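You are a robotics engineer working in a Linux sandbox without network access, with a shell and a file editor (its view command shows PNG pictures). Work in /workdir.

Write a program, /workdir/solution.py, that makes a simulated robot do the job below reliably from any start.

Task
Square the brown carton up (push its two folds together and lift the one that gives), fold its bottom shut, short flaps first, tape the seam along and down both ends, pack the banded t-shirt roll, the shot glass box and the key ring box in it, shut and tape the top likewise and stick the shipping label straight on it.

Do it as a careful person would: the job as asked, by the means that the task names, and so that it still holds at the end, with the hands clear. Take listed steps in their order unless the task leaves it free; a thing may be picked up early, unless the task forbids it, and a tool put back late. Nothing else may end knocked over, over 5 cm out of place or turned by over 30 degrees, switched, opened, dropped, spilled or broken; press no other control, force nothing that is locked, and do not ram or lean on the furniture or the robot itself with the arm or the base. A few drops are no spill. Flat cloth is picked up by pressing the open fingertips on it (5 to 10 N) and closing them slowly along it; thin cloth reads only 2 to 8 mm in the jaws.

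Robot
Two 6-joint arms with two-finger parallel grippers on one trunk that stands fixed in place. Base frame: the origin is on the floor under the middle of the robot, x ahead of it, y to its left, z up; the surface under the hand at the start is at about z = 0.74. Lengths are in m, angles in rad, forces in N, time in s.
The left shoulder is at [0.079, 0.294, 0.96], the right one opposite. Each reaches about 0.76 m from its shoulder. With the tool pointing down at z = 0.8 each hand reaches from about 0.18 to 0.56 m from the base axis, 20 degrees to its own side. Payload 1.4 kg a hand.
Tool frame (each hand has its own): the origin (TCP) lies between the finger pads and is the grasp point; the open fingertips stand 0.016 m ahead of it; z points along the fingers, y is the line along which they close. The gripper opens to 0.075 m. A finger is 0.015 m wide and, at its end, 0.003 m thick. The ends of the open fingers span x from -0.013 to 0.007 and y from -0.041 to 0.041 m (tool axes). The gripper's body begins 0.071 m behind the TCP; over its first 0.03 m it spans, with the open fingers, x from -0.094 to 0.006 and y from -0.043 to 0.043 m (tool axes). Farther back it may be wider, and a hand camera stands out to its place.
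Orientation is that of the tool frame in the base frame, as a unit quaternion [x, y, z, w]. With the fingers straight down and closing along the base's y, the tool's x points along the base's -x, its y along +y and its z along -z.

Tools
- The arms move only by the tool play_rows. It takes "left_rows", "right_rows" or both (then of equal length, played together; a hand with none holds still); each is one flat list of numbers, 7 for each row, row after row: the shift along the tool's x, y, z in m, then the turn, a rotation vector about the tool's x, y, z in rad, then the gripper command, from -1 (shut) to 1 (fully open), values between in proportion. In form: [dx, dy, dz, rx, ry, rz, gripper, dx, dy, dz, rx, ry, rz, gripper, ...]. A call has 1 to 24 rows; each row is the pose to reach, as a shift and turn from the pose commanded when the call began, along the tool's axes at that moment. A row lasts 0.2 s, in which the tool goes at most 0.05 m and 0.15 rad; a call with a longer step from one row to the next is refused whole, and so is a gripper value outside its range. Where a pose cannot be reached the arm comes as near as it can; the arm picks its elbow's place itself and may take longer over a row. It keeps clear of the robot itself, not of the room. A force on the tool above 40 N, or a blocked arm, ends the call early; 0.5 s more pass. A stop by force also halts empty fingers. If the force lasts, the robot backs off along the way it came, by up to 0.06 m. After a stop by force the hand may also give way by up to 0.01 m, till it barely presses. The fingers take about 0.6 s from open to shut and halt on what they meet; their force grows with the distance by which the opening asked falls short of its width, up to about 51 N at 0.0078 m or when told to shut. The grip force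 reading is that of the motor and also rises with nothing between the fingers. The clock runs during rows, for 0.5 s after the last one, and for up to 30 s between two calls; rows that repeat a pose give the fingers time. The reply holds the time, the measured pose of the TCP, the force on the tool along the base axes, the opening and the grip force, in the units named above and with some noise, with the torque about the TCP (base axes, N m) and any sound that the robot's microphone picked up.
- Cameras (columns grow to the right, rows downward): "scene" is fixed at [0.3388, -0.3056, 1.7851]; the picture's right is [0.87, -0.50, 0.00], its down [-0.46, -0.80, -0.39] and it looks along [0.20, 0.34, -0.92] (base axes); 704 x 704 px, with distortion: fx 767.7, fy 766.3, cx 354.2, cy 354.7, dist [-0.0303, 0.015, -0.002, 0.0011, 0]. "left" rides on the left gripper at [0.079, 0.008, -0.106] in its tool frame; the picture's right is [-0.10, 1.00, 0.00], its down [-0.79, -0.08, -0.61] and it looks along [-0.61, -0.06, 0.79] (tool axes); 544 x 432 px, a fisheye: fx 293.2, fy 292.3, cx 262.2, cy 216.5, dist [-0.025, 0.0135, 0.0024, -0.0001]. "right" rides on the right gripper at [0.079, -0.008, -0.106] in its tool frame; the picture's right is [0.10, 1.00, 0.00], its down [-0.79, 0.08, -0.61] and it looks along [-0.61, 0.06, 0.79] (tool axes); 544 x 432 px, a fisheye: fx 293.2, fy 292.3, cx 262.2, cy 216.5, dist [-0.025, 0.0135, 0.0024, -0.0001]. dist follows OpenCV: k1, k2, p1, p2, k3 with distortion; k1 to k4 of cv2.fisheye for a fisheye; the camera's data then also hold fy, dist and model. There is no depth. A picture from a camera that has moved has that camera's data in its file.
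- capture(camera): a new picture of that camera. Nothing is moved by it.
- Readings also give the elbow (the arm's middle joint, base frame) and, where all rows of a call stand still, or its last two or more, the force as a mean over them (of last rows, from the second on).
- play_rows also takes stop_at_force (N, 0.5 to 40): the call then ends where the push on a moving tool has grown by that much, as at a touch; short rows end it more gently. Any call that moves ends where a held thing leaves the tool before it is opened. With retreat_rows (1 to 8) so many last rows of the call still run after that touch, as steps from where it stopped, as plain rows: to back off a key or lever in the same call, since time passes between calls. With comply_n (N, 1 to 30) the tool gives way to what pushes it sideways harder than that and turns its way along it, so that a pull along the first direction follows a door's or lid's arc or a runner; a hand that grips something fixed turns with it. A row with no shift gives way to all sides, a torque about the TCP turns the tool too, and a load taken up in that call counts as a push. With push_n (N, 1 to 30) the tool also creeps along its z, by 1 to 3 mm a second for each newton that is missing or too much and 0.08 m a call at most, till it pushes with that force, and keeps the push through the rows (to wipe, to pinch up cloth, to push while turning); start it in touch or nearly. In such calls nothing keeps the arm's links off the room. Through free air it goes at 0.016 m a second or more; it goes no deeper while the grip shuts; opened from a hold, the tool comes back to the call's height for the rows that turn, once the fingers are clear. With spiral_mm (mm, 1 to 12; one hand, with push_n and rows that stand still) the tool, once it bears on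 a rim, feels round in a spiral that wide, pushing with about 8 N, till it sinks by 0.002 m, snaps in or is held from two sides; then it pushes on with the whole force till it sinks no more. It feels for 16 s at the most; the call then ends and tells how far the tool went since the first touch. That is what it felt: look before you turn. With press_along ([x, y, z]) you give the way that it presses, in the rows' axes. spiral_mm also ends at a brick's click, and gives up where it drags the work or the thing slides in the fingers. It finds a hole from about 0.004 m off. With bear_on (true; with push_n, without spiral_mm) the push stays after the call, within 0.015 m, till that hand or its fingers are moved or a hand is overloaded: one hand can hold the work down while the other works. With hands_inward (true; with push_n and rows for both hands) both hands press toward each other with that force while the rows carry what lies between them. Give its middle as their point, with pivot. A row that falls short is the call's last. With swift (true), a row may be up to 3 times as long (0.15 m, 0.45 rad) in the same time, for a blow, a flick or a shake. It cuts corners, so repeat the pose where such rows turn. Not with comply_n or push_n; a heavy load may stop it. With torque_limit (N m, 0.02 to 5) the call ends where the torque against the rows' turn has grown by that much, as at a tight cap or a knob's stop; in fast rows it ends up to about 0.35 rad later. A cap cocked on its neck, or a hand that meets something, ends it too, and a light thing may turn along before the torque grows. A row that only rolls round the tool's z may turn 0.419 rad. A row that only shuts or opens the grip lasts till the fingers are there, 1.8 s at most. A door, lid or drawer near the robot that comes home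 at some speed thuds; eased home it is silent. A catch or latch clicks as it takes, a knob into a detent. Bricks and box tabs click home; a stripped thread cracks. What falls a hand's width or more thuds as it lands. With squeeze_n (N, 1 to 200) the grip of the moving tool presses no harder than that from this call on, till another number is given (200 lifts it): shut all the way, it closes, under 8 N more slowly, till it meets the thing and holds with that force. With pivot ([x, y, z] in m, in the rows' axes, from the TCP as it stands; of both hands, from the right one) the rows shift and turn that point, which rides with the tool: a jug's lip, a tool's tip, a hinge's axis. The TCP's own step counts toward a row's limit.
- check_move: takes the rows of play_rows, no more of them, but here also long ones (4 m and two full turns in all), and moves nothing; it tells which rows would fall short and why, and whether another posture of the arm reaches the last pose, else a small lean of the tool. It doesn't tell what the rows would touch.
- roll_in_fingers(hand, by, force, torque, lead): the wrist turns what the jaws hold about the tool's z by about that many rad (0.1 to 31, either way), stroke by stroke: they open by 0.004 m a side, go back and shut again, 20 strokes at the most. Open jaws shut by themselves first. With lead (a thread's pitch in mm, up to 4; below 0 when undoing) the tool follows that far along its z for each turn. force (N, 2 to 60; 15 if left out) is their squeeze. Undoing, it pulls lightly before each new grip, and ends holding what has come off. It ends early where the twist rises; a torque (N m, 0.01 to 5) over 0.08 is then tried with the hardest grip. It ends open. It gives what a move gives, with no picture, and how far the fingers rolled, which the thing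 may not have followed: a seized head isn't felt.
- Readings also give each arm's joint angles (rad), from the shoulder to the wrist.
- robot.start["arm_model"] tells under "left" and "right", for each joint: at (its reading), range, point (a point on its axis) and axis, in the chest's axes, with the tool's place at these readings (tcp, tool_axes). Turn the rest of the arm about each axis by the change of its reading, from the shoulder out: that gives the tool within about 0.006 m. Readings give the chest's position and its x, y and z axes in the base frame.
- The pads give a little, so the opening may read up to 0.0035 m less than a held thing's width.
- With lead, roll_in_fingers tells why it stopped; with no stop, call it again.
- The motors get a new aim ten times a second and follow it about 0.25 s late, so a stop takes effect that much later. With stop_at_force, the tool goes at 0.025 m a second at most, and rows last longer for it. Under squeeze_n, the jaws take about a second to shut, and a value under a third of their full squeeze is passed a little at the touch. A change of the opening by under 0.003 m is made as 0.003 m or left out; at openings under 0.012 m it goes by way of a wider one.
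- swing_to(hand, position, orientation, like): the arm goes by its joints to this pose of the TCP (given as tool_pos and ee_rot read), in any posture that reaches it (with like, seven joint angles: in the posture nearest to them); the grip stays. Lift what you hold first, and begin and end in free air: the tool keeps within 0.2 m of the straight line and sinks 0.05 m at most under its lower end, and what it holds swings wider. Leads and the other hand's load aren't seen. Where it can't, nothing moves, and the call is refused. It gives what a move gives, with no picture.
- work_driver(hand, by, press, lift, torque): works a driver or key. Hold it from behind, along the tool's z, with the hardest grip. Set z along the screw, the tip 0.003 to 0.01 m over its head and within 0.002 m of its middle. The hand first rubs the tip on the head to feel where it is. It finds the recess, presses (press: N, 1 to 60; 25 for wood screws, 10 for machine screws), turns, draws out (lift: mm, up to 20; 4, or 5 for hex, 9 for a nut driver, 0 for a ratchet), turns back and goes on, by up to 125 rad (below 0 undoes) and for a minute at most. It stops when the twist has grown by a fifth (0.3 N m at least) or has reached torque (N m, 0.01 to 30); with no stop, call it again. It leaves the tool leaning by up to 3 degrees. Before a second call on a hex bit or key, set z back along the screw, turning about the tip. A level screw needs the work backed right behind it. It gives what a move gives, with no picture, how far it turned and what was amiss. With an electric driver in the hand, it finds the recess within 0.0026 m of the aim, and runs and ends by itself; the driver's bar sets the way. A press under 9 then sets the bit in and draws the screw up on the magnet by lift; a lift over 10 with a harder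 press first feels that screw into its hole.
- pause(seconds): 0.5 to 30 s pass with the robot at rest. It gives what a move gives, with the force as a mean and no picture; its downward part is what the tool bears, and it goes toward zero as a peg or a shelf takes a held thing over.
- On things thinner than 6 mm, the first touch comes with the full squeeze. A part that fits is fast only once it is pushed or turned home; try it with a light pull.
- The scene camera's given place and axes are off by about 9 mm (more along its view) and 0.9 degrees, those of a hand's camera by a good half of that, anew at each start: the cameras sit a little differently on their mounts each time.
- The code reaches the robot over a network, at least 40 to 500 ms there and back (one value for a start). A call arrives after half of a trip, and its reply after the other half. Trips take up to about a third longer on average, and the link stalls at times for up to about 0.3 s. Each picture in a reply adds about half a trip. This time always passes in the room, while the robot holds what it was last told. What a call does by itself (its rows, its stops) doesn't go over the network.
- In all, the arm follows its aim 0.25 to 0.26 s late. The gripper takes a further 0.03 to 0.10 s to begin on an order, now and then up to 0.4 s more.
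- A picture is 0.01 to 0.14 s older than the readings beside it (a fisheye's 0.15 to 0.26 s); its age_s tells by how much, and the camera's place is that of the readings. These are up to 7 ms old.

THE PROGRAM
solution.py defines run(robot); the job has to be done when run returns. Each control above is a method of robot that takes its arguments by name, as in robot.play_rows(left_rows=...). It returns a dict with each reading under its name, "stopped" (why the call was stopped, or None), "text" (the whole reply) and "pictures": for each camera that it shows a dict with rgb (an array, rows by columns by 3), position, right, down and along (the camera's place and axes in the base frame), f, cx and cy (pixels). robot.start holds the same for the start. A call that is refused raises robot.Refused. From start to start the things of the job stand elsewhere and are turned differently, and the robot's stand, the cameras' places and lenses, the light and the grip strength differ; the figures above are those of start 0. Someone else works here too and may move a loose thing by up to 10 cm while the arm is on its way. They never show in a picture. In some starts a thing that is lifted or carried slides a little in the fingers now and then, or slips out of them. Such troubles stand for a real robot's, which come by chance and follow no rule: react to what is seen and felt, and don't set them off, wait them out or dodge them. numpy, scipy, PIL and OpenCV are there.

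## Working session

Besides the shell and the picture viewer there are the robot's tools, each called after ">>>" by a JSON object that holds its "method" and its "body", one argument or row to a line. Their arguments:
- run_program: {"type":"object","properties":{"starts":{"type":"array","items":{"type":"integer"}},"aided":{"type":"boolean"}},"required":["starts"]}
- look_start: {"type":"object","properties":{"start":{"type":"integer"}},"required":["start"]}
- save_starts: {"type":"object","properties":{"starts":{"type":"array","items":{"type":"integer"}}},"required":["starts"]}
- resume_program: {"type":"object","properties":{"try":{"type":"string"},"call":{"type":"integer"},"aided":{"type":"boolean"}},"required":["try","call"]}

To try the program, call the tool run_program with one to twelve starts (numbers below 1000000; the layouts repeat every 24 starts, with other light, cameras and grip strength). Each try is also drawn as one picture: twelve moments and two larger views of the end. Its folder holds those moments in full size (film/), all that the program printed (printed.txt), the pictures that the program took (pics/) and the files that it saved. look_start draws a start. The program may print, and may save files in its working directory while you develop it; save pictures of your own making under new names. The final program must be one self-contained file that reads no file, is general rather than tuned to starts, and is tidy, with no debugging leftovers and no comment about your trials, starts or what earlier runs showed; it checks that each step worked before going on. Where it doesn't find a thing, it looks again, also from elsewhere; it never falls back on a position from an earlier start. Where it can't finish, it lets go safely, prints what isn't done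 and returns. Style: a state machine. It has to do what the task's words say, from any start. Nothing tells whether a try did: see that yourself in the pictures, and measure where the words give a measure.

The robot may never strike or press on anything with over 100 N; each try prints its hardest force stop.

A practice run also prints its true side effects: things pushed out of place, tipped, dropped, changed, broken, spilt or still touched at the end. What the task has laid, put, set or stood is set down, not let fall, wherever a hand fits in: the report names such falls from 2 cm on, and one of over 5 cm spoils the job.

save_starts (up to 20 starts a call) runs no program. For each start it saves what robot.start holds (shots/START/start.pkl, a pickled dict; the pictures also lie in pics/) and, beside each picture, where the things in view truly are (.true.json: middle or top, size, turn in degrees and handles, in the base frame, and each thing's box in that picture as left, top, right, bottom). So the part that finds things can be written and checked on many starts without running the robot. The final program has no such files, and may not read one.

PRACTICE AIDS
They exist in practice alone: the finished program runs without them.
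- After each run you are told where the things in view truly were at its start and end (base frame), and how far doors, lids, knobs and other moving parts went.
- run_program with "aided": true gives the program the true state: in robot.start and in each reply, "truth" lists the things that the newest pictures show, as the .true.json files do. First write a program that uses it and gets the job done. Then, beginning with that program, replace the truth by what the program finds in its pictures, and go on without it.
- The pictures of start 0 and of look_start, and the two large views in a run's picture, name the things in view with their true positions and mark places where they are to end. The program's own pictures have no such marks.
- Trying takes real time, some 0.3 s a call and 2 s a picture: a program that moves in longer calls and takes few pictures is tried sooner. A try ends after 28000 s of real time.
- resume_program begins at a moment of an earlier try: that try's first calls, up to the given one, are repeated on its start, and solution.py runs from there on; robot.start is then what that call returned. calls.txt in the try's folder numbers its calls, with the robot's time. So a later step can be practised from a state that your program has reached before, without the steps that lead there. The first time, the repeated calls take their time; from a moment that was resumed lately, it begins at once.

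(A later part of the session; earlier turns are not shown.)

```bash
            points = np.array([apply(T, outline) for T in way_by(*option)])
            clear = np.minimum(room.distances(points).min((1, 2)), points[..., 0].min(1) - 0.165)
            return np.hypot(*option[:2]) + 0.02 * abs(option[2] - 0.5) + 5 * np.maximum(0.012 - clear, 0).sum()

        way = way_by(*min(itertools.product((0, -0.02, 0.02, 0.04), np.arange(-0.06, 0.061, 0.02), (0.5, 0.1, 0.9)), key=cost))

        def finger_way(arm):
            spot = rot(UP, 90 - yaw - stroke / 2) @ [arm.side * 0.105, 0, 0]

            def poses(lean):
                return [tip(apply(T, spot), axes_zx([sin(lean), -0.25 * arm.side, -cos(lean)], -X)) for T in (start, *way)]

            return poses(*choose(arm, poses, grid(range(-10, 41, 5)), room, hand_balls(0), lambda lean: 0.004 * abs(lean)))

        fingers = {arm: finger_way(arm) for arm in self.arms}
        for arm, poses in fingers.items():
            self.travel(arm, raised(poses[0], 0.045), 0.0)
        self.rig.go({arm: raised(poses[0], 0.006) for arm, poses in fingers.items()}, step=0.012, hold=1, push=dict.fromkeys(self.arms, -5 * UP))
        self.rig.go({arm: [raised(T, arm.at[2, 3] - T[2, 3]) for T in poses[1:]] for arm, poses in fingers.items()}, step=0.012, hold=1,
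                    push={arm: 2 * unit(np.diff(np.array(poses)[:, :3, 3], axis=0) + 1e-6) - 5 * UP for arm, poses in fingers.items()})
        self.rig.go({arm: [arm.at, raised(arm.at, 0.045)] for arm in self.arms}, step=0.02, push=dict.fromkeys(self.arms, ORIGIN))
        self.carton = lying(*way[-1][:2, 3], yaw_of(way[-1]), FLAT_SHEAR)

    def place_flat(self):
        """Slides the flat carton till its bottom end faces the robot."""
        goal = self.flat_spot().frame
        for _ in range(8):
            carton = self.find_carton()
            if carton.standing:
                return "fetch_gun"
            if carton.shear < 15:
                return "stand_up"
            if carton.shear < 70 or near(carton.frame, goal, 0.016, 6):
                return "square_up"
            self.slide_flat(goal)
        raise Trouble("the flat carton does not follow the fingers")

    def square_up(self):
        """Pins the lowest flap, then pushes the right fold toward the left one while lifting it, well past square."""
        left, right, C = self.left, self.right, crease_frame(self.carton)
        self.travel(left, pin_pose(C, -0.143, 0.03), 0.0)
        self.travel(right, raised(spade_pose(C, 0, 0.175), 0.03), SPADE_JAWS, 0.015)
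        feel = {left: pin_pose(C, -0.143, 0), right: spade_pose(C, 0, 0.175)}
        self.rig.go({arm: raised(T, -0.003) for arm, T in feel.items()}, step=0.01, hold=2, push=dict.fromkeys(self.arms, -6 * UP))
        floor = {arm: arm.at[2, 3] - T[2, 3] for arm, T in feel.items()}
        hover = pin_pose(C, -0.143, floor[left] + 0.0065)
        self.rig.go({left: [raised(hover, 0.003), hover], right: raised(feel[right], floor[right])}, push={left: ORIGIN, right: -2 * UP})
        left.settle(hover, 2)
        left.move(moved(left.goal, 0.027 * C[:3, 0]), step=0.005, hold=1)
        left.move(pin_pose(C, -0.116, floor[left] + 0.003), 1.5 * C[:3, 0] - 15 * UP, hold=2)
        note("ledge", left.at[2, 3] - feel[left][2, 3] - floor[left], list(floor.values()), apply(inv(C) @ left.at, FINGERTIP))

        def spade(angle, radius):
            return raised(spade_pose(C, angle, radius), floor[right] * max(cos(angle), 0))

        right.move(spade(0, 0.136), step=0.005)
        check("spade")
        right.move([spade(a, max(0.136 - 0.0004 * a, 0.128)) for a in (*range(2, 22, 2), *range(24, 144, 4))], ORIGIN, hold=4)
        check("over")
        right.move([spade(a, 0.133) for a in range(135, 44, -10)])
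        left.move([left.at, raised(backed(left.at, 0.03), 0.005)], ORIGIN, step=0.015)
        self.carton = lying(*apply(C, [0, HALF_LONG, 0])[:2], yaw_of(C) + 90, 4.0)
        if abs(self.find_carton().shear) > 15:
            raise Trouble("the carton has not stayed square")
        return "stand_up"

    def stand_up(self):
        """Takes the tube by its upper bottom flap and stands it up, bottom upward."""
        right, carton = self.right, self.carton
        goal = carton.at(level(LATCH_SPOT[0] - 0.01, LATCH_SPOT[1], TABLE + 0.125, LATCH_SPOT[2]))

        def way(along, lean, flip, askew):
            poses = []
            for t, lift in ((0, 0), (0, 0.06), (0.25, 0.075), (0.5, 0.075), (0.75, 0.06), (1, 0.03), (1, 0)):
                flap = carton.at(raised(blend(carton.frame, goal.frame, t), lift)).flap(3, 0)
                poses.append(pinch_pose(flap, along, lean, flip, 0.054, askew + t * (5 - askew)))
            return [backed(poses[0], 0.055), *poses, backed(poses[-1], 0.05)]

        options = itertools.product(np.arange(-0.025, 0.051, 0.0125), range(20, 51, 5), (1, -1), (10, 14, 18, 22))
        best = choose(right, way, options, self.room(CARTON), hand_balls(0.02),
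                      lambda along, lean, flip, askew: 2 * abs(along) + 0.002 * lean + 0.012 * askew)
        note("stand", best)
        before, grip, *lifted, down, after = way(*best)
        self.rest(self.left)
        self.travel(right, before, 0.06, 0.015)
        right.move(grip, step=0.015)
        if right.grip(0) < 0.0012:
            raise Trouble("the flap is not in the jaws")
        right.move(lifted, step=0.025, turn=5)
        right.move(down, step=0.01, hold=1)
        right.grip(0.04)
        right.move(after)
        self.carton = goal
        if not self.find_carton().standing:
            raise Trouble("the carton does not stand")
        self.steps_done = 1
        return "fetch_gun"

    def move_gun(self, goal):
        def grip_for(place):
            def poses(lean):
                return [T for P in (place @ carry_grip(lean), goal @ carry_grip(lean)) for T in (P, backed(P, 0.065), raised(P, 0.06))]

            return carry_grip(*choose(self.left, poses, grid(range(0, 61, 5)), self.room(GUN), hand_balls(0.03)))

        self.find(GUN)
        self.pick_up(GUN, self.left, grip_for)
        self.set_down(self.left, goal)

    def fetch_gun(self):
        """Lays the tape gun where the left hand can take it the way that taping needs."""
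        self.move_gun(self.gun_stand)
        return "close"

    def close(self):
        """Looks how far the flaps at the upper end are folded."""
        short = min(self.find_carton().flaps[k] for k in SHORT_FLAPS)
        return "fold_short" if short < 40 else "latch" if short < 75 else "shut_long"

    def at_spot(self, spot):
        return near(self.carton.frame, level(spot[0], spot[1], self.carton.frame[2, 3], spot[2]), 0.02, 7)

    def fold(self, arm, k, spot, angle=None):
        """Pinches a flap, slides the carton by it to a spot, and breaks its crease by bending it to the angle."""
        here = self.carton
        there = here if self.at_spot(spot) else here.at(level(spot[0], spot[1], here.frame[2, 3], spot[2]))
        now = here.flaps[k]
        last = now if angle is None else angle

        def poses(*option):
            first, *later = (pinch_pose(flap, *option) for flap in (here.flap(k), there.flap(k), there.flap(k, last)))
            return [backed(first, 0.045), first, *later]

        span = 0.08 if k in LONG_FLAPS else 0.03
        options = [o for o in itertools.product(np.linspace(-span, span, 5), range(-50, 51, 10), (1, -1)) if arm.reach(poses(*o)[:2]).min() > 0.08]
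        if not options:
            raise Trouble(f"the {arm.name} hand cannot reach the flap")
        room = Room(self.room(CARTON).boxes + there.boxes(k), self.clutter)
        grip = choose(arm, lambda *o: poses(*o)[2:], options, room, hand_balls(0.004), lambda along, lean, flip: 0.001 * abs(lean) + 0.5 * abs(along))
        note("fold", arm.name, k, grip)
        self.rest(arm.other)
        self.travel(arm, poses(*grip)[0], 0.05, 0.015)
        arm.move(poses(*grip)[1], step=0.02)
        if arm.grip(0) < 0.0012:
            raise Trouble("the flap is not in the jaws")
        if there is not here:
            way = [raised(pinch_pose(here.at(blend(here.frame, there.frame, t)).flap(k), *grip), 0.004) for t in (0.25, 0.5, 0.75, 1)]
            arm.move(way, step=0.02, turn=4.5)
            arm.settle(way[-1])
            self.carton = there
        if angle is not None:
            arm.move([pinch_pose(there.flap(k, a), *grip) for a in np.linspace(now, angle, 9)[1:]], hold=2)
            last = max(now, angle / 2)
            arm.move([pinch_pose(there.flap(k, a), *grip) for a in np.linspace(angle, last, 4)[1:]])
        arm.grip(0.04)
        arm.move(backed(pinch_pose(there.flap(k, last), *grip), 0.05))
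        self.carton = there.folded(k, last)
        self.find_carton()

    def fold_short(self):
        """Breaks the creases of the short flaps and sweeps both in past square, so that they stay half shut."""
        for k in SHORT_FLAPS:
            if self.carton.flaps[k] < 15:
                self.fold(self.left, k, LATCH_SPOT, 50)
        if not self.at_spot(LATCH_SPOT):
            self.fold(self.right, 3, LATCH_SPOT)
        carton = self.carton
        if min(carton.flaps[k] for k in SHORT_FLAPS) < 12:
            raise Trouble("a short flap's crease has not given")

        def fingers(arm, angles):
            s, k = arm.side, 0 if arm is self.left else 2
            axes = [rot(X, -7.5 - 2.5 * s) @ axes_zx([-s * sin(22 - 0.07 * a), 0, -cos(22 - 0.07 * a)], Y) for a in angles]
            return [tip(on_flap(carton, k, a, 0.025 * s), carton.frame[:3, :3] @ R) for a, R in zip(angles, axes)]

        for arm in self.arms:
            self.travel(arm, fingers(arm, [5])[0], 0.0, 0.012)
        self.rig.go({arm: fingers(arm, range(10, 106, 5)) for arm in self.arms}, hold=2)
        check("swept")
        self.rig.go({arm: fingers(arm, range(95, 34, -10)) for arm in self.arms})
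        self.carton = carton.folded(0, 53).folded(2, 53)
        if min(self.find_carton().flaps[k] for k in SHORT_FLAPS) < 40:
            raise Trouble("a short flap has sprung back")
        return "latch"

    def latch(self):
        """Holds both short flaps down with the left fingers while the first long flap is folded over their edges."""
        left, right, carton, F = self.left, self.right, self.carton, self.carton.frame

        def skid(height):
            return F @ tip([-0.058, -0.028, 0.047 + height], axes_zx([-cos(47), 0, -sin(47)], UP), FINGERTIP - 0.013 * X)

        def pinch(angle):
            return pinch_pose(carton.flap(1, angle), 0.085, -68, -1)

        def finger(angle):
            return tip(on_flap(carton, 1, angle, -0.04), F[:3, :3] @ axes_zx([-0.5, -0.6, -1], Y))

        self.rest(right)
        self.travel(left, skid(0.06), 0.0, 0.012)
        left.load = Load(point=np.array([-0.05, 0, -0.025]))
        left.move([skid(0.04), skid(0.02), skid(-0.008)], [ORIGIN, -3 * UP, -5 * UP], step=0.008)
        self.carton = carton.folded(0, 90).folded(2, 90)
        check("skid")
        now = carton.flaps[1]
        self.travel(right, raised(backed(pinch(now), 0.01), 0.035), 0.05, 0.012)
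        right.move(pinch(now), step=0.02)
        if right.grip(0) < 0.0012:
            raise Trouble("the flap is not in the jaws")
        right.move([pinch(a) for a in np.linspace(now, 50, 9)[1:]], hold=2)
        self.carton = self.carton.folded(1, 50)
        check("bent")
        left.move(backed(skid(0.09), 0.04), ORIGIN, step=0.02)
        left.load = Load()
        self.travel(left, finger(25), 0.0, 0.012)
        left.move(finger(50), flap_push(carton, 1, 50, 2), step=0.01)
        right.grip(0.03)
        right.move(backed(pinch(50), 0.04), step=0.02)
        steps = ((60, 3), (70, 4), (80, 5.5), (90, 7))
        left.move([finger(a) for a, _ in steps], [flap_push(carton, 1, *step) for step in steps], step=0.008, hold=2)
        check("pressed")
        left.move([finger(a) for a in (80, 60, 40, 25)], ORIGIN)
        self.carton = self.carton.folded(1, 40).folded(0, 86).folded(2, 86)
        if min(self.find_carton().flaps[k] for k in SHORT_FLAPS) < 75:
            raise Trouble("a short flap has not stayed under the long one")
        return "shut_long"

    def shut_long(self):
        """Folds both long flaps down and holds them with the right fingers astride the seam."""
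        self.find(GUN)
        if self.find_carton().flaps[3] < 12:
            self.fold(self.right, 3, TAPE_SPOT, 50)
        if not self.at_spot(TAPE_SPOT):
            self.fold(self.right, 3, TAPE_SPOT)
        left, right, carton, F = self.left, self.right, self.carton, self.carton.frame

        def finger(angle):
            return tip(on_flap(carton, 1, angle, 0.055, 0.06), F[:3, :3] @ axes_zx([0.4, -0.9, -1], Y))

        def fork(angle):
            return hold_pose(F, apply(inv(F), on_flap(carton, 3, angle, 0.067, 0.056)) + heading(145) * HOLD_JAWS / 2, 55, 47)

        self.rest(right)
        self.travel(left, moved(finger(carton.flaps[1] - 15), 0.01 * F[:3, 1]), 0.0, 0.015)
        self.travel(right, raised(fork(carton.flaps[3] - 10), 0.04), HOLD_JAWS, 0.015)
        steps = ((40, 0), (50, 1), (60, 2), (70, 3.5), (80, 5), (90, 7))
        left.move([finger(a) for a, _ in steps], [flap_push(carton, 1, *step) for step in steps], step=0.008)
        steps = ((20, 0), (30, 1), (40, 2), (50, 3), (60, 3.5), (70, 4), (80, 5), (90, 7))
        right.move([fork(a) for a, _ in steps], [flap_push(carton, 3, *step) for step in steps], step=0.008)
        self.rig.go({}, push={left: ORIGIN, right: -14 * UP})
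        left.move(raised(finger(85), 0.05))
        self.carton = replace(carton, flaps=(90.0,) * 4)
        if min(self.find_carton([left]).flaps[k] for k in LONG_FLAPS) < 75:
            raise Trouble("a long flap is not down")
        return "tape"

    def tape(self):
        """Lays one strip up the near end, along the seam and down the far end."""
        left, right, S = self.left, self.right, raised(self.carton.frame, HALF_HIGH)
        grip, along = self.pick_up(GUN, left, lambda place: TAPE_GRIP, [left]), S[:3, 0]

        def gun(s, z, slope, y=0.0):
            return gun_pose(S, s, z, slope, y) @ grip

        def roller():
            return apply(inv(S) @ left.at @ inv(grip), ROLLER)

        self.travel(left, gun(-0.03, 0.045, 85, 0.11))
        grip = gun_grip(self.eyes.scene(), left.at, grip)
        left.move(gun(-0.075, 0.035, 94, 0.052), step=0.02)
        left.move(gun(-0.075, 0.006, 94, 0.052), -4 * UP, step=0.006, hold=2)
        top = roller()[2] - ROLLER_RADIUS
        note("top", top)
        left.move([gun(-0.08, top + 0.035, 94, 0.05), gun(-0.15, top + 0.035, 94, 0.01), gun(-0.15, top - 0.042, 94)], ORIGIN, step=0.02)
        self.rig.sounds.clear()
        left.move(gun(-0.11, top - 0.042, 94), 4 * along, step=0.006, hold=2)
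        check("wall", S)
        left.move(gun(roller()[0], top - 0.015, 94), 5 * along + 1.5 * UP, step=0.006)
        wall, angles = roller()[0], (0, 22, 45, 68, 90)
        way = [gun(wall + ROLLER_RADIUS * (1 - cos(a)), top + ROLLER_RADIUS * sin(a), 94) for a in angles]
        pushes = [4 * (cos(a) * along - sin(a) * UP) + 1.5 * (sin(a) * along + cos(a) * UP) for a in angles]
        left.move(way + [gun(wall + 0.03, top + ROLLER_RADIUS, 96)], pushes + [-5.5 * UP], step=0.005)
        z = roller()[2]
        left.move(gun(wall + 0.055, z, 98), step=0.008)
        check("top", S)
        if self.rig.sounds.count("rip") < 2:
            raise Trouble("the tape has not taken hold")
        right.move([right.goal, raised(right.goal, 0.03)], ORIGIN, step=0.02)
        self.travel(right, hold_pose(S, [-0.07, -0.10, 0.03], 55, 45), margin=0.012)
        left.move([gun(0.0, z, 90), gun(0.06, z + 0.006, 50)], step=0.01, turn=3.5)
        check("mid", S)
        hold = hold_pose(S, [-0.055, -0.005, 0], 45, 55)
        self.travel(right, raised(hold, 0.025), margin=0.012)
        right.move(hold, -14 * UP, step=0.01)
        left.move(gun(wall + 0.195, z + 0.008, 42), step=0.01, turn=3.5)
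        z = roller()[2]
        for s in wall + np.arange(0.2, 0.28, 0.005):
            left.move(gun(s, z, 42))
            if roller()[2] < z - 0.005:
                break
        note("far edge", s - wall)
        left.move(gun(roller()[0], z - 0.025, 42), -5 * along, step=0.005)
        wall = roller()[0]
        left.move(gun(wall, z - 0.012, 42), step=0.005)
        left.move([gun(wall, z - 0.03, 42), gun(wall, z - 0.054, 42)], -5 * along - 1.5 * UP, step=0.006)
        check("down", S)
        z = roller()[2]
        left.move([gun(wall + 0.01, z, 45), gun(wall + 0.05, z + 0.01, 55), gun(wall + 0.05, 0.06, 60)], ORIGIN, step=0.012)
        note("sounds", Counter(self.rig.sounds))
        right.move([right.goal, raised(right.goal, 0.04)], ORIGIN, step=0.02)
        self.set_down(left, self.gun_stand)
        if min(self.find_carton().flaps) < 80:
            raise Trouble("the tape does not hold the flaps")
        self.steps_done += 1
        return "turn_over" if self.to_pack else "return_gun"

    def turn_over(self):
        """Clamps the carton between both hands above its middle and rolls it over onto its taped bottom."""
        F = self.carton.frame

        def fingers(arm, stop, out=0.0):
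            x, y, z, yaw, turn, slope = stop
            axes = rot(Y, turn - 7) @ axes_zy([0, -cos(slope), -sin(slope)], X) if arm is self.left else axes_zx([0.23, 0.82, -0.52], -X)
            return level(x, y, z, yaw) @ tip([0, arm.side * (HALF_WIDE + BOARD / 2 + out), 0], axes, FINGERTIP - 0.003 * X)

        def press(arm, stop):
            return -12 * arm.side * heading(stop[3] + 90) + 0.6 * UP

        first = np.array([*F[:2, 3], F[2, 3] - 0.042, yaw_of(F), 0, 30])
        stops = np.vstack([first, ROLL_WAY])
        stops = [a + t * (b - a) for a, b in zip(stops, stops[1:]) for t in (0.25, 0.5, 0.75, 1)]
        for arm, jaws in zip(self.arms, (0.06, 0.0)):
            self.travel(arm, fingers(arm, first, 0.03), jaws)
        self.rig.go({arm: fingers(arm, first) for arm in self.arms}, step=0.01)
        self.rig.go({}, hold=2, push={arm: press(arm, first) for arm in self.arms})
        self.rig.go({arm: [fingers(arm, stop) for stop in stops] for arm in self.arms}, step=0.015, turn=5.7,
                    push={arm: [press(arm, stop) for stop in stops] for arm in self.arms})
        check("rolled")
        self.rig.go({}, push=dict.fromkeys(self.arms, ORIGIN))
        self.rig.go({arm: fingers(arm, stops[-1], 0.03) for arm in self.arms}, step=0.015)
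        self.carton = self.carton.reversed().at(level(0.355, 0.04, TABLE + HALF_HIGH, 5))
        self.find_carton()
        return "pack"

    def pack(self):
        """Lays the roll along the left wall and stacks the two boxes along the right one."""
        if not self.to_pack:
            self.steps_done = 3
            return "close"
        name = self.to_pack[0]
        good = GOODS[name]
        arm = getattr(self, good.hand)
        self.find(name)
        inside = level(*self.find_carton().frame[:2, 3], TABLE + 2 * BOARD, yaw_of(self.carton.frame))

        def grip_for(place):
            return max((packing_grip(good, flip) for flip in (0, 180)), key=lambda grip: arm.reach([place @ grip, raised(place @ grip, 0.07)]).min())

        self.rest(arm.other)
        self.pick_up(name, arm, grip_for)
        low = sum(other.size[2] for n, other in GOODS.items() if n not in self.to_pack and other.hand == good.hand) + good.grip_height + 0.003
        stops = ((0, 0, 0.225, -10, 15), (-0.02, 0.5, 0.13, 5, good.lean), (-0.025, 0.7, 0.09, 10, good.lean),
                 (-0.005, 0.85, 0.06, 10, good.lean), (-0.01, 1, 0, 10, good.lean))
        way = [inside @ pose([x, -arm.side * share * good.side, max(z, low)], rot(X, -arm.side * lean) @ rot(Y, pitch) @ DOWN)
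               for x, share, z, pitch, lean in stops]
        self.travel(arm, way[0], margin=0.015)
        arm.move(way[1:4], step=0.015)
        arm.move(way[4], step=0.01, hold=1)
        arm.load = Load()
        arm.grip(arm.opening + 0.012)
        arm.held = None
        self.to_pack.pop(0)
        arm.move(way[3::-1], step=0.02)
        return "pack"

    def return_gun(self):
        self.move_gun(self.gun_home)
        self.steps_done = 5
        return "label"

    def label(self):
        """Peels the label off by its free end, lays it on the carton far end first, and wipes it down."""
        left, right, L = self.left, self.right, self.find(LABEL)
        S = goal = raised(self.find_carton().frame, HALF_HIGH) @ pose([0, 0.022, 0])
        end, free = [-LABEL_LENGTH / 2 + 0.017, 0, 0], LABEL_LENGTH - 0.017

        def lay(slope, flip, jaws=0.0):
            chord = free - 0.002 * slope / 40
            return nip_pose(goal, [LABEL_LENGTH / 2 - chord * cos(slope), 0, chord * sin(slope)], 24, flip, jaws)

        def poses(pitch, flip):
            return [backed(nip_pose(L, end, pitch, flip), 0.04), nip_pose(L, end, pitch, flip), lay(40, flip), moved(lay(4, flip), -0.04 * goal[:3, 0])]

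        def wiper(s, y, z=0.0):
            return S @ tip([s, y, z], axes_zx([-0.1, -0.7, -1], Y))

        pitch, flip = choose(right, poses, itertools.product(range(20, 51, 5), (1, -1)), self.room(LABEL, CARTON), hand_balls(0.04),
                             lambda pitch, flip: 0.008 * abs(pitch - 25))
        note("label", pitch, flip)
        nip = nip_pose(L, end, pitch, flip)
        self.travel(right, backed(nip, 0.04), 0.04, 0.015)
        right.move(nip, step=0.01, hold=1)
        right.grip(0)
        right.move([moved(nip, L[:3, :3] @ shift) for shift in ([-0.003, 0, 0.025], [-0.01, 0, 0.06], [-0.03, 0, 0.12])], step=0.012)
        right.load = Load(np.array([[0, -flip * 0.005, 0.05, 0.035], [0, -flip * 0.02, 0.09, 0.035]]))
        self.travel(right, raised(lay(40, flip), 0.025), margin=0.015)
        right.load = Load()
        self.clear_view(apply(goal, grid((-0.05, 0.05), (-0.04, 0.04), (0.03,))), [left])
        goal = inv(label_error(self.eyes.scene(), goal, right.at)) @ goal
        self.eyes.hand(right)
        right.move(raised(lay(40, flip), 0.015), step=0.015)
        right.move([raised(lay(40, flip), -0.003)] + [lay(slope, flip) for slope in (30, 20, 12, 4)], step=0.007)
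        self.travel(left, wiper(0.02, 0, 0.03), 0.04, 0.015)
        left.move(wiper(0.02, 0), -6 * UP, step=0.01, hold=2)
        right.jaws = 0.012
        right.move(lay(4, flip, 0.012), hold=3)
        out = moved(lay(4, flip, 0.012), -0.04 * goal[:3, 0])
        right.move([out, raised(out, 0.03)], step=0.008)
        self.rest(right, 20)
        for y in (0, -0.024, 0.024):
            left.move([raised(left.goal, 0.012), wiper(0, y, 0.012)], ORIGIN, step=0.02)
            left.move([wiper(0, y), wiper(0.03, y), wiper(-0.033, y)], -6 * UP, step=0.01)
        left.move(raised(left.goal, 0.04), ORIGIN, step=0.02)
        self.rest(left, 20)
        check("label")
        self.steps_done = 6
        return None


def run(robot):
    Job(robot).run()
E
sed -i 's/"flat": \[(x, y, z/CARTON: [(x, y, z/' src/6_calibration.py
python3 - <<'E'
p='/workdir/dev/harness.py'; s=open(p).read()
s=s.replace('{"flat", "carton", "thing", "gun", "label"}','{"carton", "gun", "label"}')
s=s.replace('''at={h: JOB.rig.at(h) for h in HANDS},
                         opening={h: JOB.rig.opening(h) for h in HANDS}), f)''','''at={a.name: a.at for a in JOB.arms}, read={a.name: a.read for a in JOB.arms},
                         opening={a.name: a.opening for a in JOB.arms}, held={a.name: a.held and tuple(a.held) for a in JOB.arms}, places=JOB.places, carton=plain(JOB.carton)), f)''')
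s=s.replace('''_scene, _wrist = Eyes.scene, Eyes.wrist''','''_scene, _wrist = Eyes.scene, Eyes.hand''').replace('''Eyes.wrist = lambda self, hand: _tag(_wrist(self, hand), hand)''','''Eyes.hand = lambda self, arm: _tag(_wrist(self, arm), arm.name)
_still = still_there
def still_there(view, name, place):
    record("still_there", view, name, place)
    spot, likeness = LOOKS[name].fit(view, (*place[:2, 3], yaw_of(place)), 0.4)
    note("  #%d %s still_there" % (view.n, view.name), name, round(likeness, 2), None if spot is None else ((spot - [*place[:2, 3], yaw_of(place)]) * [1000, 1000, 1]).round(1))
    return DRY or _still(view, name, place)''')
s=s.replace('''    if view.truth and not DRY: note("  #%d %s %s true:" % (view.n, view.name, name), *[a for a in args if isinstance(a, str)], show(true))
    if key in USE_TRUTH: return true
    note("  #%d %s %s seen:" % (view.n, view.name, name), *[a for a in args if isinstance(a, str)], show(found), "(%.1fs)" % (time.process_time() - t0))''','''    head = ["  #%d %s %s" % (view.n, view.name, name), *[a for a in args if isinstance(a, str)]]
    if key in USE_TRUTH:
        if not DRY: note(*head, "true:", show(true))
        return true
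    note(*head, show(found), *(["| off", versus(found, true)] if true is not None and found is not None and not DRY else []), "(%.1fs)" % (time.process_time() - t0))''')
s=s.replace('''def plain(x):''','''def versus(a, b):
    if isinstance(a, Carton): return "%s shear %.0f flaps %s" % (versus(a.frame, b.frame), a.shear - b.shear, np.round(np.subtract(a.flaps, b.flaps)))
    return "%s %.1f" % ((1000 * (a - b)[:3, 3]).round(1), wrapped(yaw_of(a) - yaw_of(b), 180))
def plain(x):''')
s=s.replace('''"left" in JOB.holding:
        G = true_gun(T, JOB.rig.at("left") @ inv(JOB.holding["left"][1]))''','''JOB.left.held:
        G = true_gun(T, JOB.left.at @ inv(JOB.left.held.grip))''')
s=s.replace('''        r = reach(h, np.array(p))
        if r.min() < 0.02: note("!!REACH", JOB.state, sys._getframe(2).f_lineno, h, round(r.min(), 2), solve(h, p[int(np.argmin(r))])[0], p[int(np.argmin(r))][:3, 3])''','''        r = h.reach(np.array(p))
        if r.min() < 0.02: note("!!REACH", JOB.state, where(), h.name, round(r.min(), 2), h.solve(p[int(np.argmin(r))])[0], p[int(np.argmin(r))][:3, 3])''')
s=s.replace('''_play = Rig.play''','''def where():
    f, out = sys._getframe(), []
    while f and f.f_code.co_name != JOB.state: out.append(f.f_code.co_name); f = f.f_back
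    return "%s:%s" % (f and f.f_lineno, "<".join(n for n in out[2:] if n not in ("go", "move", "play"))[-40:])
_play = Rig.play''')
a=s.index('def snapshot'); b=s.index('_step = Job.step')
s=s[:a]+'''def snapshot(job):
    d = {k: plain(v) for k, v in vars(job).items() if k not in ("rig", "eyes", "setbacks", "arms", "left", "right")}
    d["clutter"] = job.clutter.astype(np.float16)
    arms = [dict({k: v for k, v in vars(a).items() if k not in ("rig", "other")}, load=tuple(a.load), held=a.held and tuple(a.held)) for a in job.arms]
    v = job.eyes.last
    cam = v and dict(position=v.given[:3, 3], right=v.given[:3, 0], down=v.given[:3, 1], along=v.given[:3, 2], f=v.focal[0], fy=v.focal[1], cx=v.centre[0], cy=v.centre[1], dist=list(v.lens), shape=v.rgb.shape)
    return dict(n=job.rig.robot.n, job=d, arms=arms, last={k: v for k, v in job.rig.last.items() if k not in ("pictures", "truth", "arm_model")}, cam=cam, numbers=job.eyes.calibration.numbers)
def restore(job, d):
    for k, v in d["job"].items(): setattr(job, k, Carton(*v[1:]) if isinstance(v, tuple) and v and isinstance(v[0], str) and v[0] == "carton" else v)
    job.clutter = job.clutter.astype(float); job.rig.robot.n = d["n"]; job.eyes.calibration = Calibration(d["numbers"])
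    for a, v in zip(job.arms, d["arms"]): vars(a).update(v, load=Load(*v["load"]), held=v["held"] and Held(*v["held"]))
    if d["cam"]: job.eyes.last = job.eyes.calibration.correct(View(dict(d["cam"], rgb=np.zeros(d["cam"]["shape"]))))
'''+s[b:]
s=s.replace('counted.start = d["rig"]["last"]','counted.start = d["last"]')
s=s.replace('[f.lineno for f in traceback.extract_tb(sys.exc_info()[2])][1:4]','["%s:%d" % (f.name, f.lineno) for f in traceback.extract_tb(sys.exc_info()[2])][2:5]')
open(p,'w').write(s)
p='/workdir/dev/dryrun'; s=open(p).read()
s=s.replace("class Fake:","HANDS=('left','right')\nclass Fake:")
s=s.replace("if h in JOB.holding else","if getattr(JOB,h).held else")
s=s.replace("return {'pictures':s.start['pictures'],'truth':s.truth}","return {**s.state,'pictures':s.start['pictures'],'truth':s.truth,'time':s.t}")
a=s.index('def dry_check'); b=s.index("def find_carton")
s=s[:a]+'''def dry_check(rig,paths):
    n=len(next(iter(paths.values()))); P={h:np.array(paths.get(h,[h.goal]*n)) for h in rig.arms}
    B={h:h.balls(h.solve(P[h])[0],h.tool) for h in rig.arms}; L,R=B.values()
    d=(np.linalg.norm(L[0][:,:,None]-R[0][:,None],axis=-1)-L[1][:,None]-R[1]).min()
    if d<-0.004: note('!!ARMS',JOB.state,where(),round(d,3))
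    if JOB.carton is None: return
    for h in paths:
        for name,T in JOB.places.items():
            c=min((box_distance(B[h][0],b)-B[h][1]).min() for b in thing_boxes(name,T))
            g=sys._getframe(); mine=set()
            while g:
                if g.f_code.co_name in('pick_up','set_down'): mine.add(g.f_locals['name'])
                g=g.f_back
            if c<0.0 and name not in mine and not (name==LABEL and JOB.state=='label'): note('!!HIT',JOB.state,where(),h.name,name,round(c,3))
        c=(Room([],JOB.clutter).distances(B[h][0])[...,0]-B[h][1]).min()
        if c<-0.002: note('!!CLUTTER',JOB.state,where(),h.name,round(c,3))
def _cal(self):
    for arm in self.arms: self.rest(arm,55)
    for arm in self.arms:
        for T in Links(arm.side).forward(CALIBRATION_POSTURES)[0]: self.travel(arm,T,0.0,0.015)
        self.rest(arm,55)
    dice=np.random.default_rng(SEED); self.eyes.calibration=Calibration(np.concatenate([np.zeros(6),*[np.r_[np.zeros(6),ERR*np.clip(dice.normal(size=9),-1.6,1.6)] for _ in 'lr']]))
    for arm in self.arms: arm.adopt(self.eyes.calibration.links[arm.side])
    return 'survey'
Job.calibrate=_cal; ERR=globals().get('ERR',1.0); USE_TRUTH={"flat","carton","thing","gun","label"}
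'''+s[b:]
s=s.replace("def find_thing(view,name,was=None,*a): return was if was is not None else _ft(view,name)","""def find_thing(view,name,was=None,*a):
    if was is not None: return was
    T=_ft(view,name)
    if T is None: T=_real['find_thing'](view,name)
    return level(0.56,0.31,GUN_HEIGHT,0) if T is None and name==GUN else T""")
s=s.replace("f=Fake(int(a));","SEED=int(a); f=Fake(int(a));")
open(p,'w').write(s)
E
time timeout 550 dev/dryrun 0 1
```

```text
start 0 [0. 0.]
    !!REACH square_up 1341: left -0.15 [ 0.93   0.325  2.666 -0.117  1.902 -0.701] [0.261 0.175 0.752]
    !!CLUTTER square_up 1341:_play_dbg right -0.007
    !!REACH square_up 1344: left -0.16 [ 0.93   0.333  2.666 -0.125  1.902 -0.701] [0.261 0.175 0.75 ]
    !!CLUTTER square_up 1344:_play_dbg right -0.022
    !!REACH square_up 1346: left -0.12 [ 0.914  0.338  2.656 -0.126  1.898 -0.718] [0.265 0.175 0.75 ]
    !!CLUTTER square_up 1353:_play_dbg right -0.017
    !!REACH square_up 1358: left -0.06 [ 0.835  0.425  2.622 -0.116  1.776 -0.775] [0.261 0.181 0.729]
    !!ARMS tape 1579:_play_dbg -0.06
    !!ARMS tape 1581:_play_dbg -0.068
    !!ARMS tape 1585:_play_dbg -0.075
    !!ARMS tape 1586:_play_dbg<travel<travel -0.043
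    !!REACH tape 1592: left -0.11 [ 0.039  1.33   0.234 -0.015  0.439  0.816] [0.704 0.114 1.053]
    !!REACH tape 1595: left -0.13 [ 0.036  1.357  0.234 -0.043  0.436  0.816] [0.708 0.116 1.04 ]
    !!REACH tape 1599: left -0.12 [ 0.036  1.365  0.234 -0.05   0.436  0.816] [0.709 0.116 1.035]
    !!REACH tape 1601: left -0.04 [ 0.038  1.401  0.234 -0.087  0.438  0.816] [0.706 0.115 1.016]
    !!CLUTTER pack 1657:_play_dbg<pick_up left -0.003
    !!CLUTTER pack 1657:_play_dbg<grip<pick_up left -0.003
    !!REACH pack 1664: right -0.01 [0.747 1.287 0.474 1.548 1.395 0.711] [0.348 0.063 0.819]
    !!REACH pack 1665: right 0.01 [0.759 1.263 0.52  1.522 1.394 0.723] [0.343 0.067 0.819]
    !!REACH pack 1667:grip right 0.01 [0.759 1.263 0.52  1.522 1.394 0.723] [0.343 0.067 0.819]
    !!REACH pack 1670: right -0.01 [0.747 1.287 0.474 1.548 1.395 0.711] [0.348 0.063 0.819]
    !!ARMS tape 1579:_play_dbg -0.055
    !!ARMS tape 1581:_play_dbg -0.066
    !!ARMS tape 1585:_play_dbg -0.067
    !!ARMS tape 1586:_play_dbg<travel<travel -0.038
    !!REACH tape 1592: left 0.0 [ 0.038  1.434  0.299 -0.183  0.438  0.816] [0.706 0.115 0.982]
    !!REACH tape 1595: left -0.04 [ 0.034  1.489  0.234 -0.174  0.434  0.816] [0.711 0.117 0.97 ]
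    !!REACH tape 1599: left -0.11 [ 0.029  1.537  0.234 -0.223  0.429  0.816] [0.718 0.12  0.945]
    !!REACH tape 1601: left -0.06 [ 0.033  1.535  0.234 -0.22   0.432  0.816] [0.713 0.118 0.946]
    ** TROUBLE label #351 the right hand cannot reach ['label:1694', 'choose:276']
    == END label #351 t=719
    cpu 12
start 1 [0.   0.05]
    !!HIT park 1262:_play_dbg<pick_up right label -0.009
    !!HIT park 1262:_play_dbg<grip<pick_up right label -0.009
    !!HIT park 1262:_play_dbg<pick_up right label -0.003
    !!CLUTTER square_up 1339:_play_dbg<travel<travel right -0.024
    !!REACH square_up 1341: left -0.01 [ 0.943  0.443  2.48   0.037  1.893 -0.691] [0.261 0.135 0.752]
    !!CLUTTER square_up 1341:_play_dbg right -0.04
    !!REACH square_up 1344: left -0.02 [ 0.943  0.456  2.48   0.023  1.893 -0.691] [0.261 0.135 0.749]
    !!CLUTTER square_up 1344:_play_dbg right -0.055
    !!CLUTTER square_up 1353:_play_dbg right -0.055
    !!CLUTTER square_up 1355:_play_dbg right -0.039
    !!REACH latch 1510: left -0.08 [0.439 0.717 0.863 1.615 0.823 1.551] [ 0.383 -0.018  1.052]
    !!REACH latch 1512:travel<travel left -0.02 [0.437 0.666 0.941 1.551 0.847 1.451] [ 0.378 -0.012  1.051]
    !!ARMS tape 1579:_play_dbg -0.063
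    !!ARMS tape 1581:_play_dbg -0.067
    !!ARMS tape 1585:_play_dbg -0.069
    !!ARMS tape 1586:_play_dbg<travel<travel -0.042
    !!REACH tape 1592: left -0.45 [0.029 1.348 0.236 0.046 0.417 0.81 ] [0.711 0.117 1.053]
    !!REACH tape 1595: left -0.46 [0.025 1.384 0.236 0.01  0.414 0.81 ] [0.715 0.119 1.033]
    !!REACH tape 1599: left -0.41 [0.027 1.39  0.236 0.004 0.416 0.81 ] [0.712 0.118 1.03 ]
    !!REACH tape 1601: left -0.11 [ 0.044  1.421  0.236 -0.027  0.432  0.81 ] [0.689 0.109 1.009]
    !!ARMS tape 1579:_play_dbg -0.06
    !!ARMS tape 1581:_play_dbg -0.068
    !!ARMS tape 1585:_play_dbg -0.075
    !!ARMS tape 1586:_play_dbg<travel<travel -0.043
    !!REACH tape 1592: left -0.36 [ 0.027  1.477  0.236 -0.083  0.416  0.81 ] [0.713 0.118 0.982]
    !!REACH tape 1595: left -0.4 [ 0.024  1.504  0.236 -0.11   0.413  0.81 ] [0.718 0.12  0.967]
    !!REACH tape 1599: left -0.37 [ 0.025  1.51   0.236 -0.116  0.414  0.81 ] [0.715 0.119 0.964]
    !!REACH tape 1601: left -0.12 [ 0.039  1.547  0.236 -0.153  0.428  0.81 ] [0.695 0.111 0.943]
    == END None #383 t=789
    cpu 15
real	0m28.462s
user	0m27.567s
sys	0m1.108s
```

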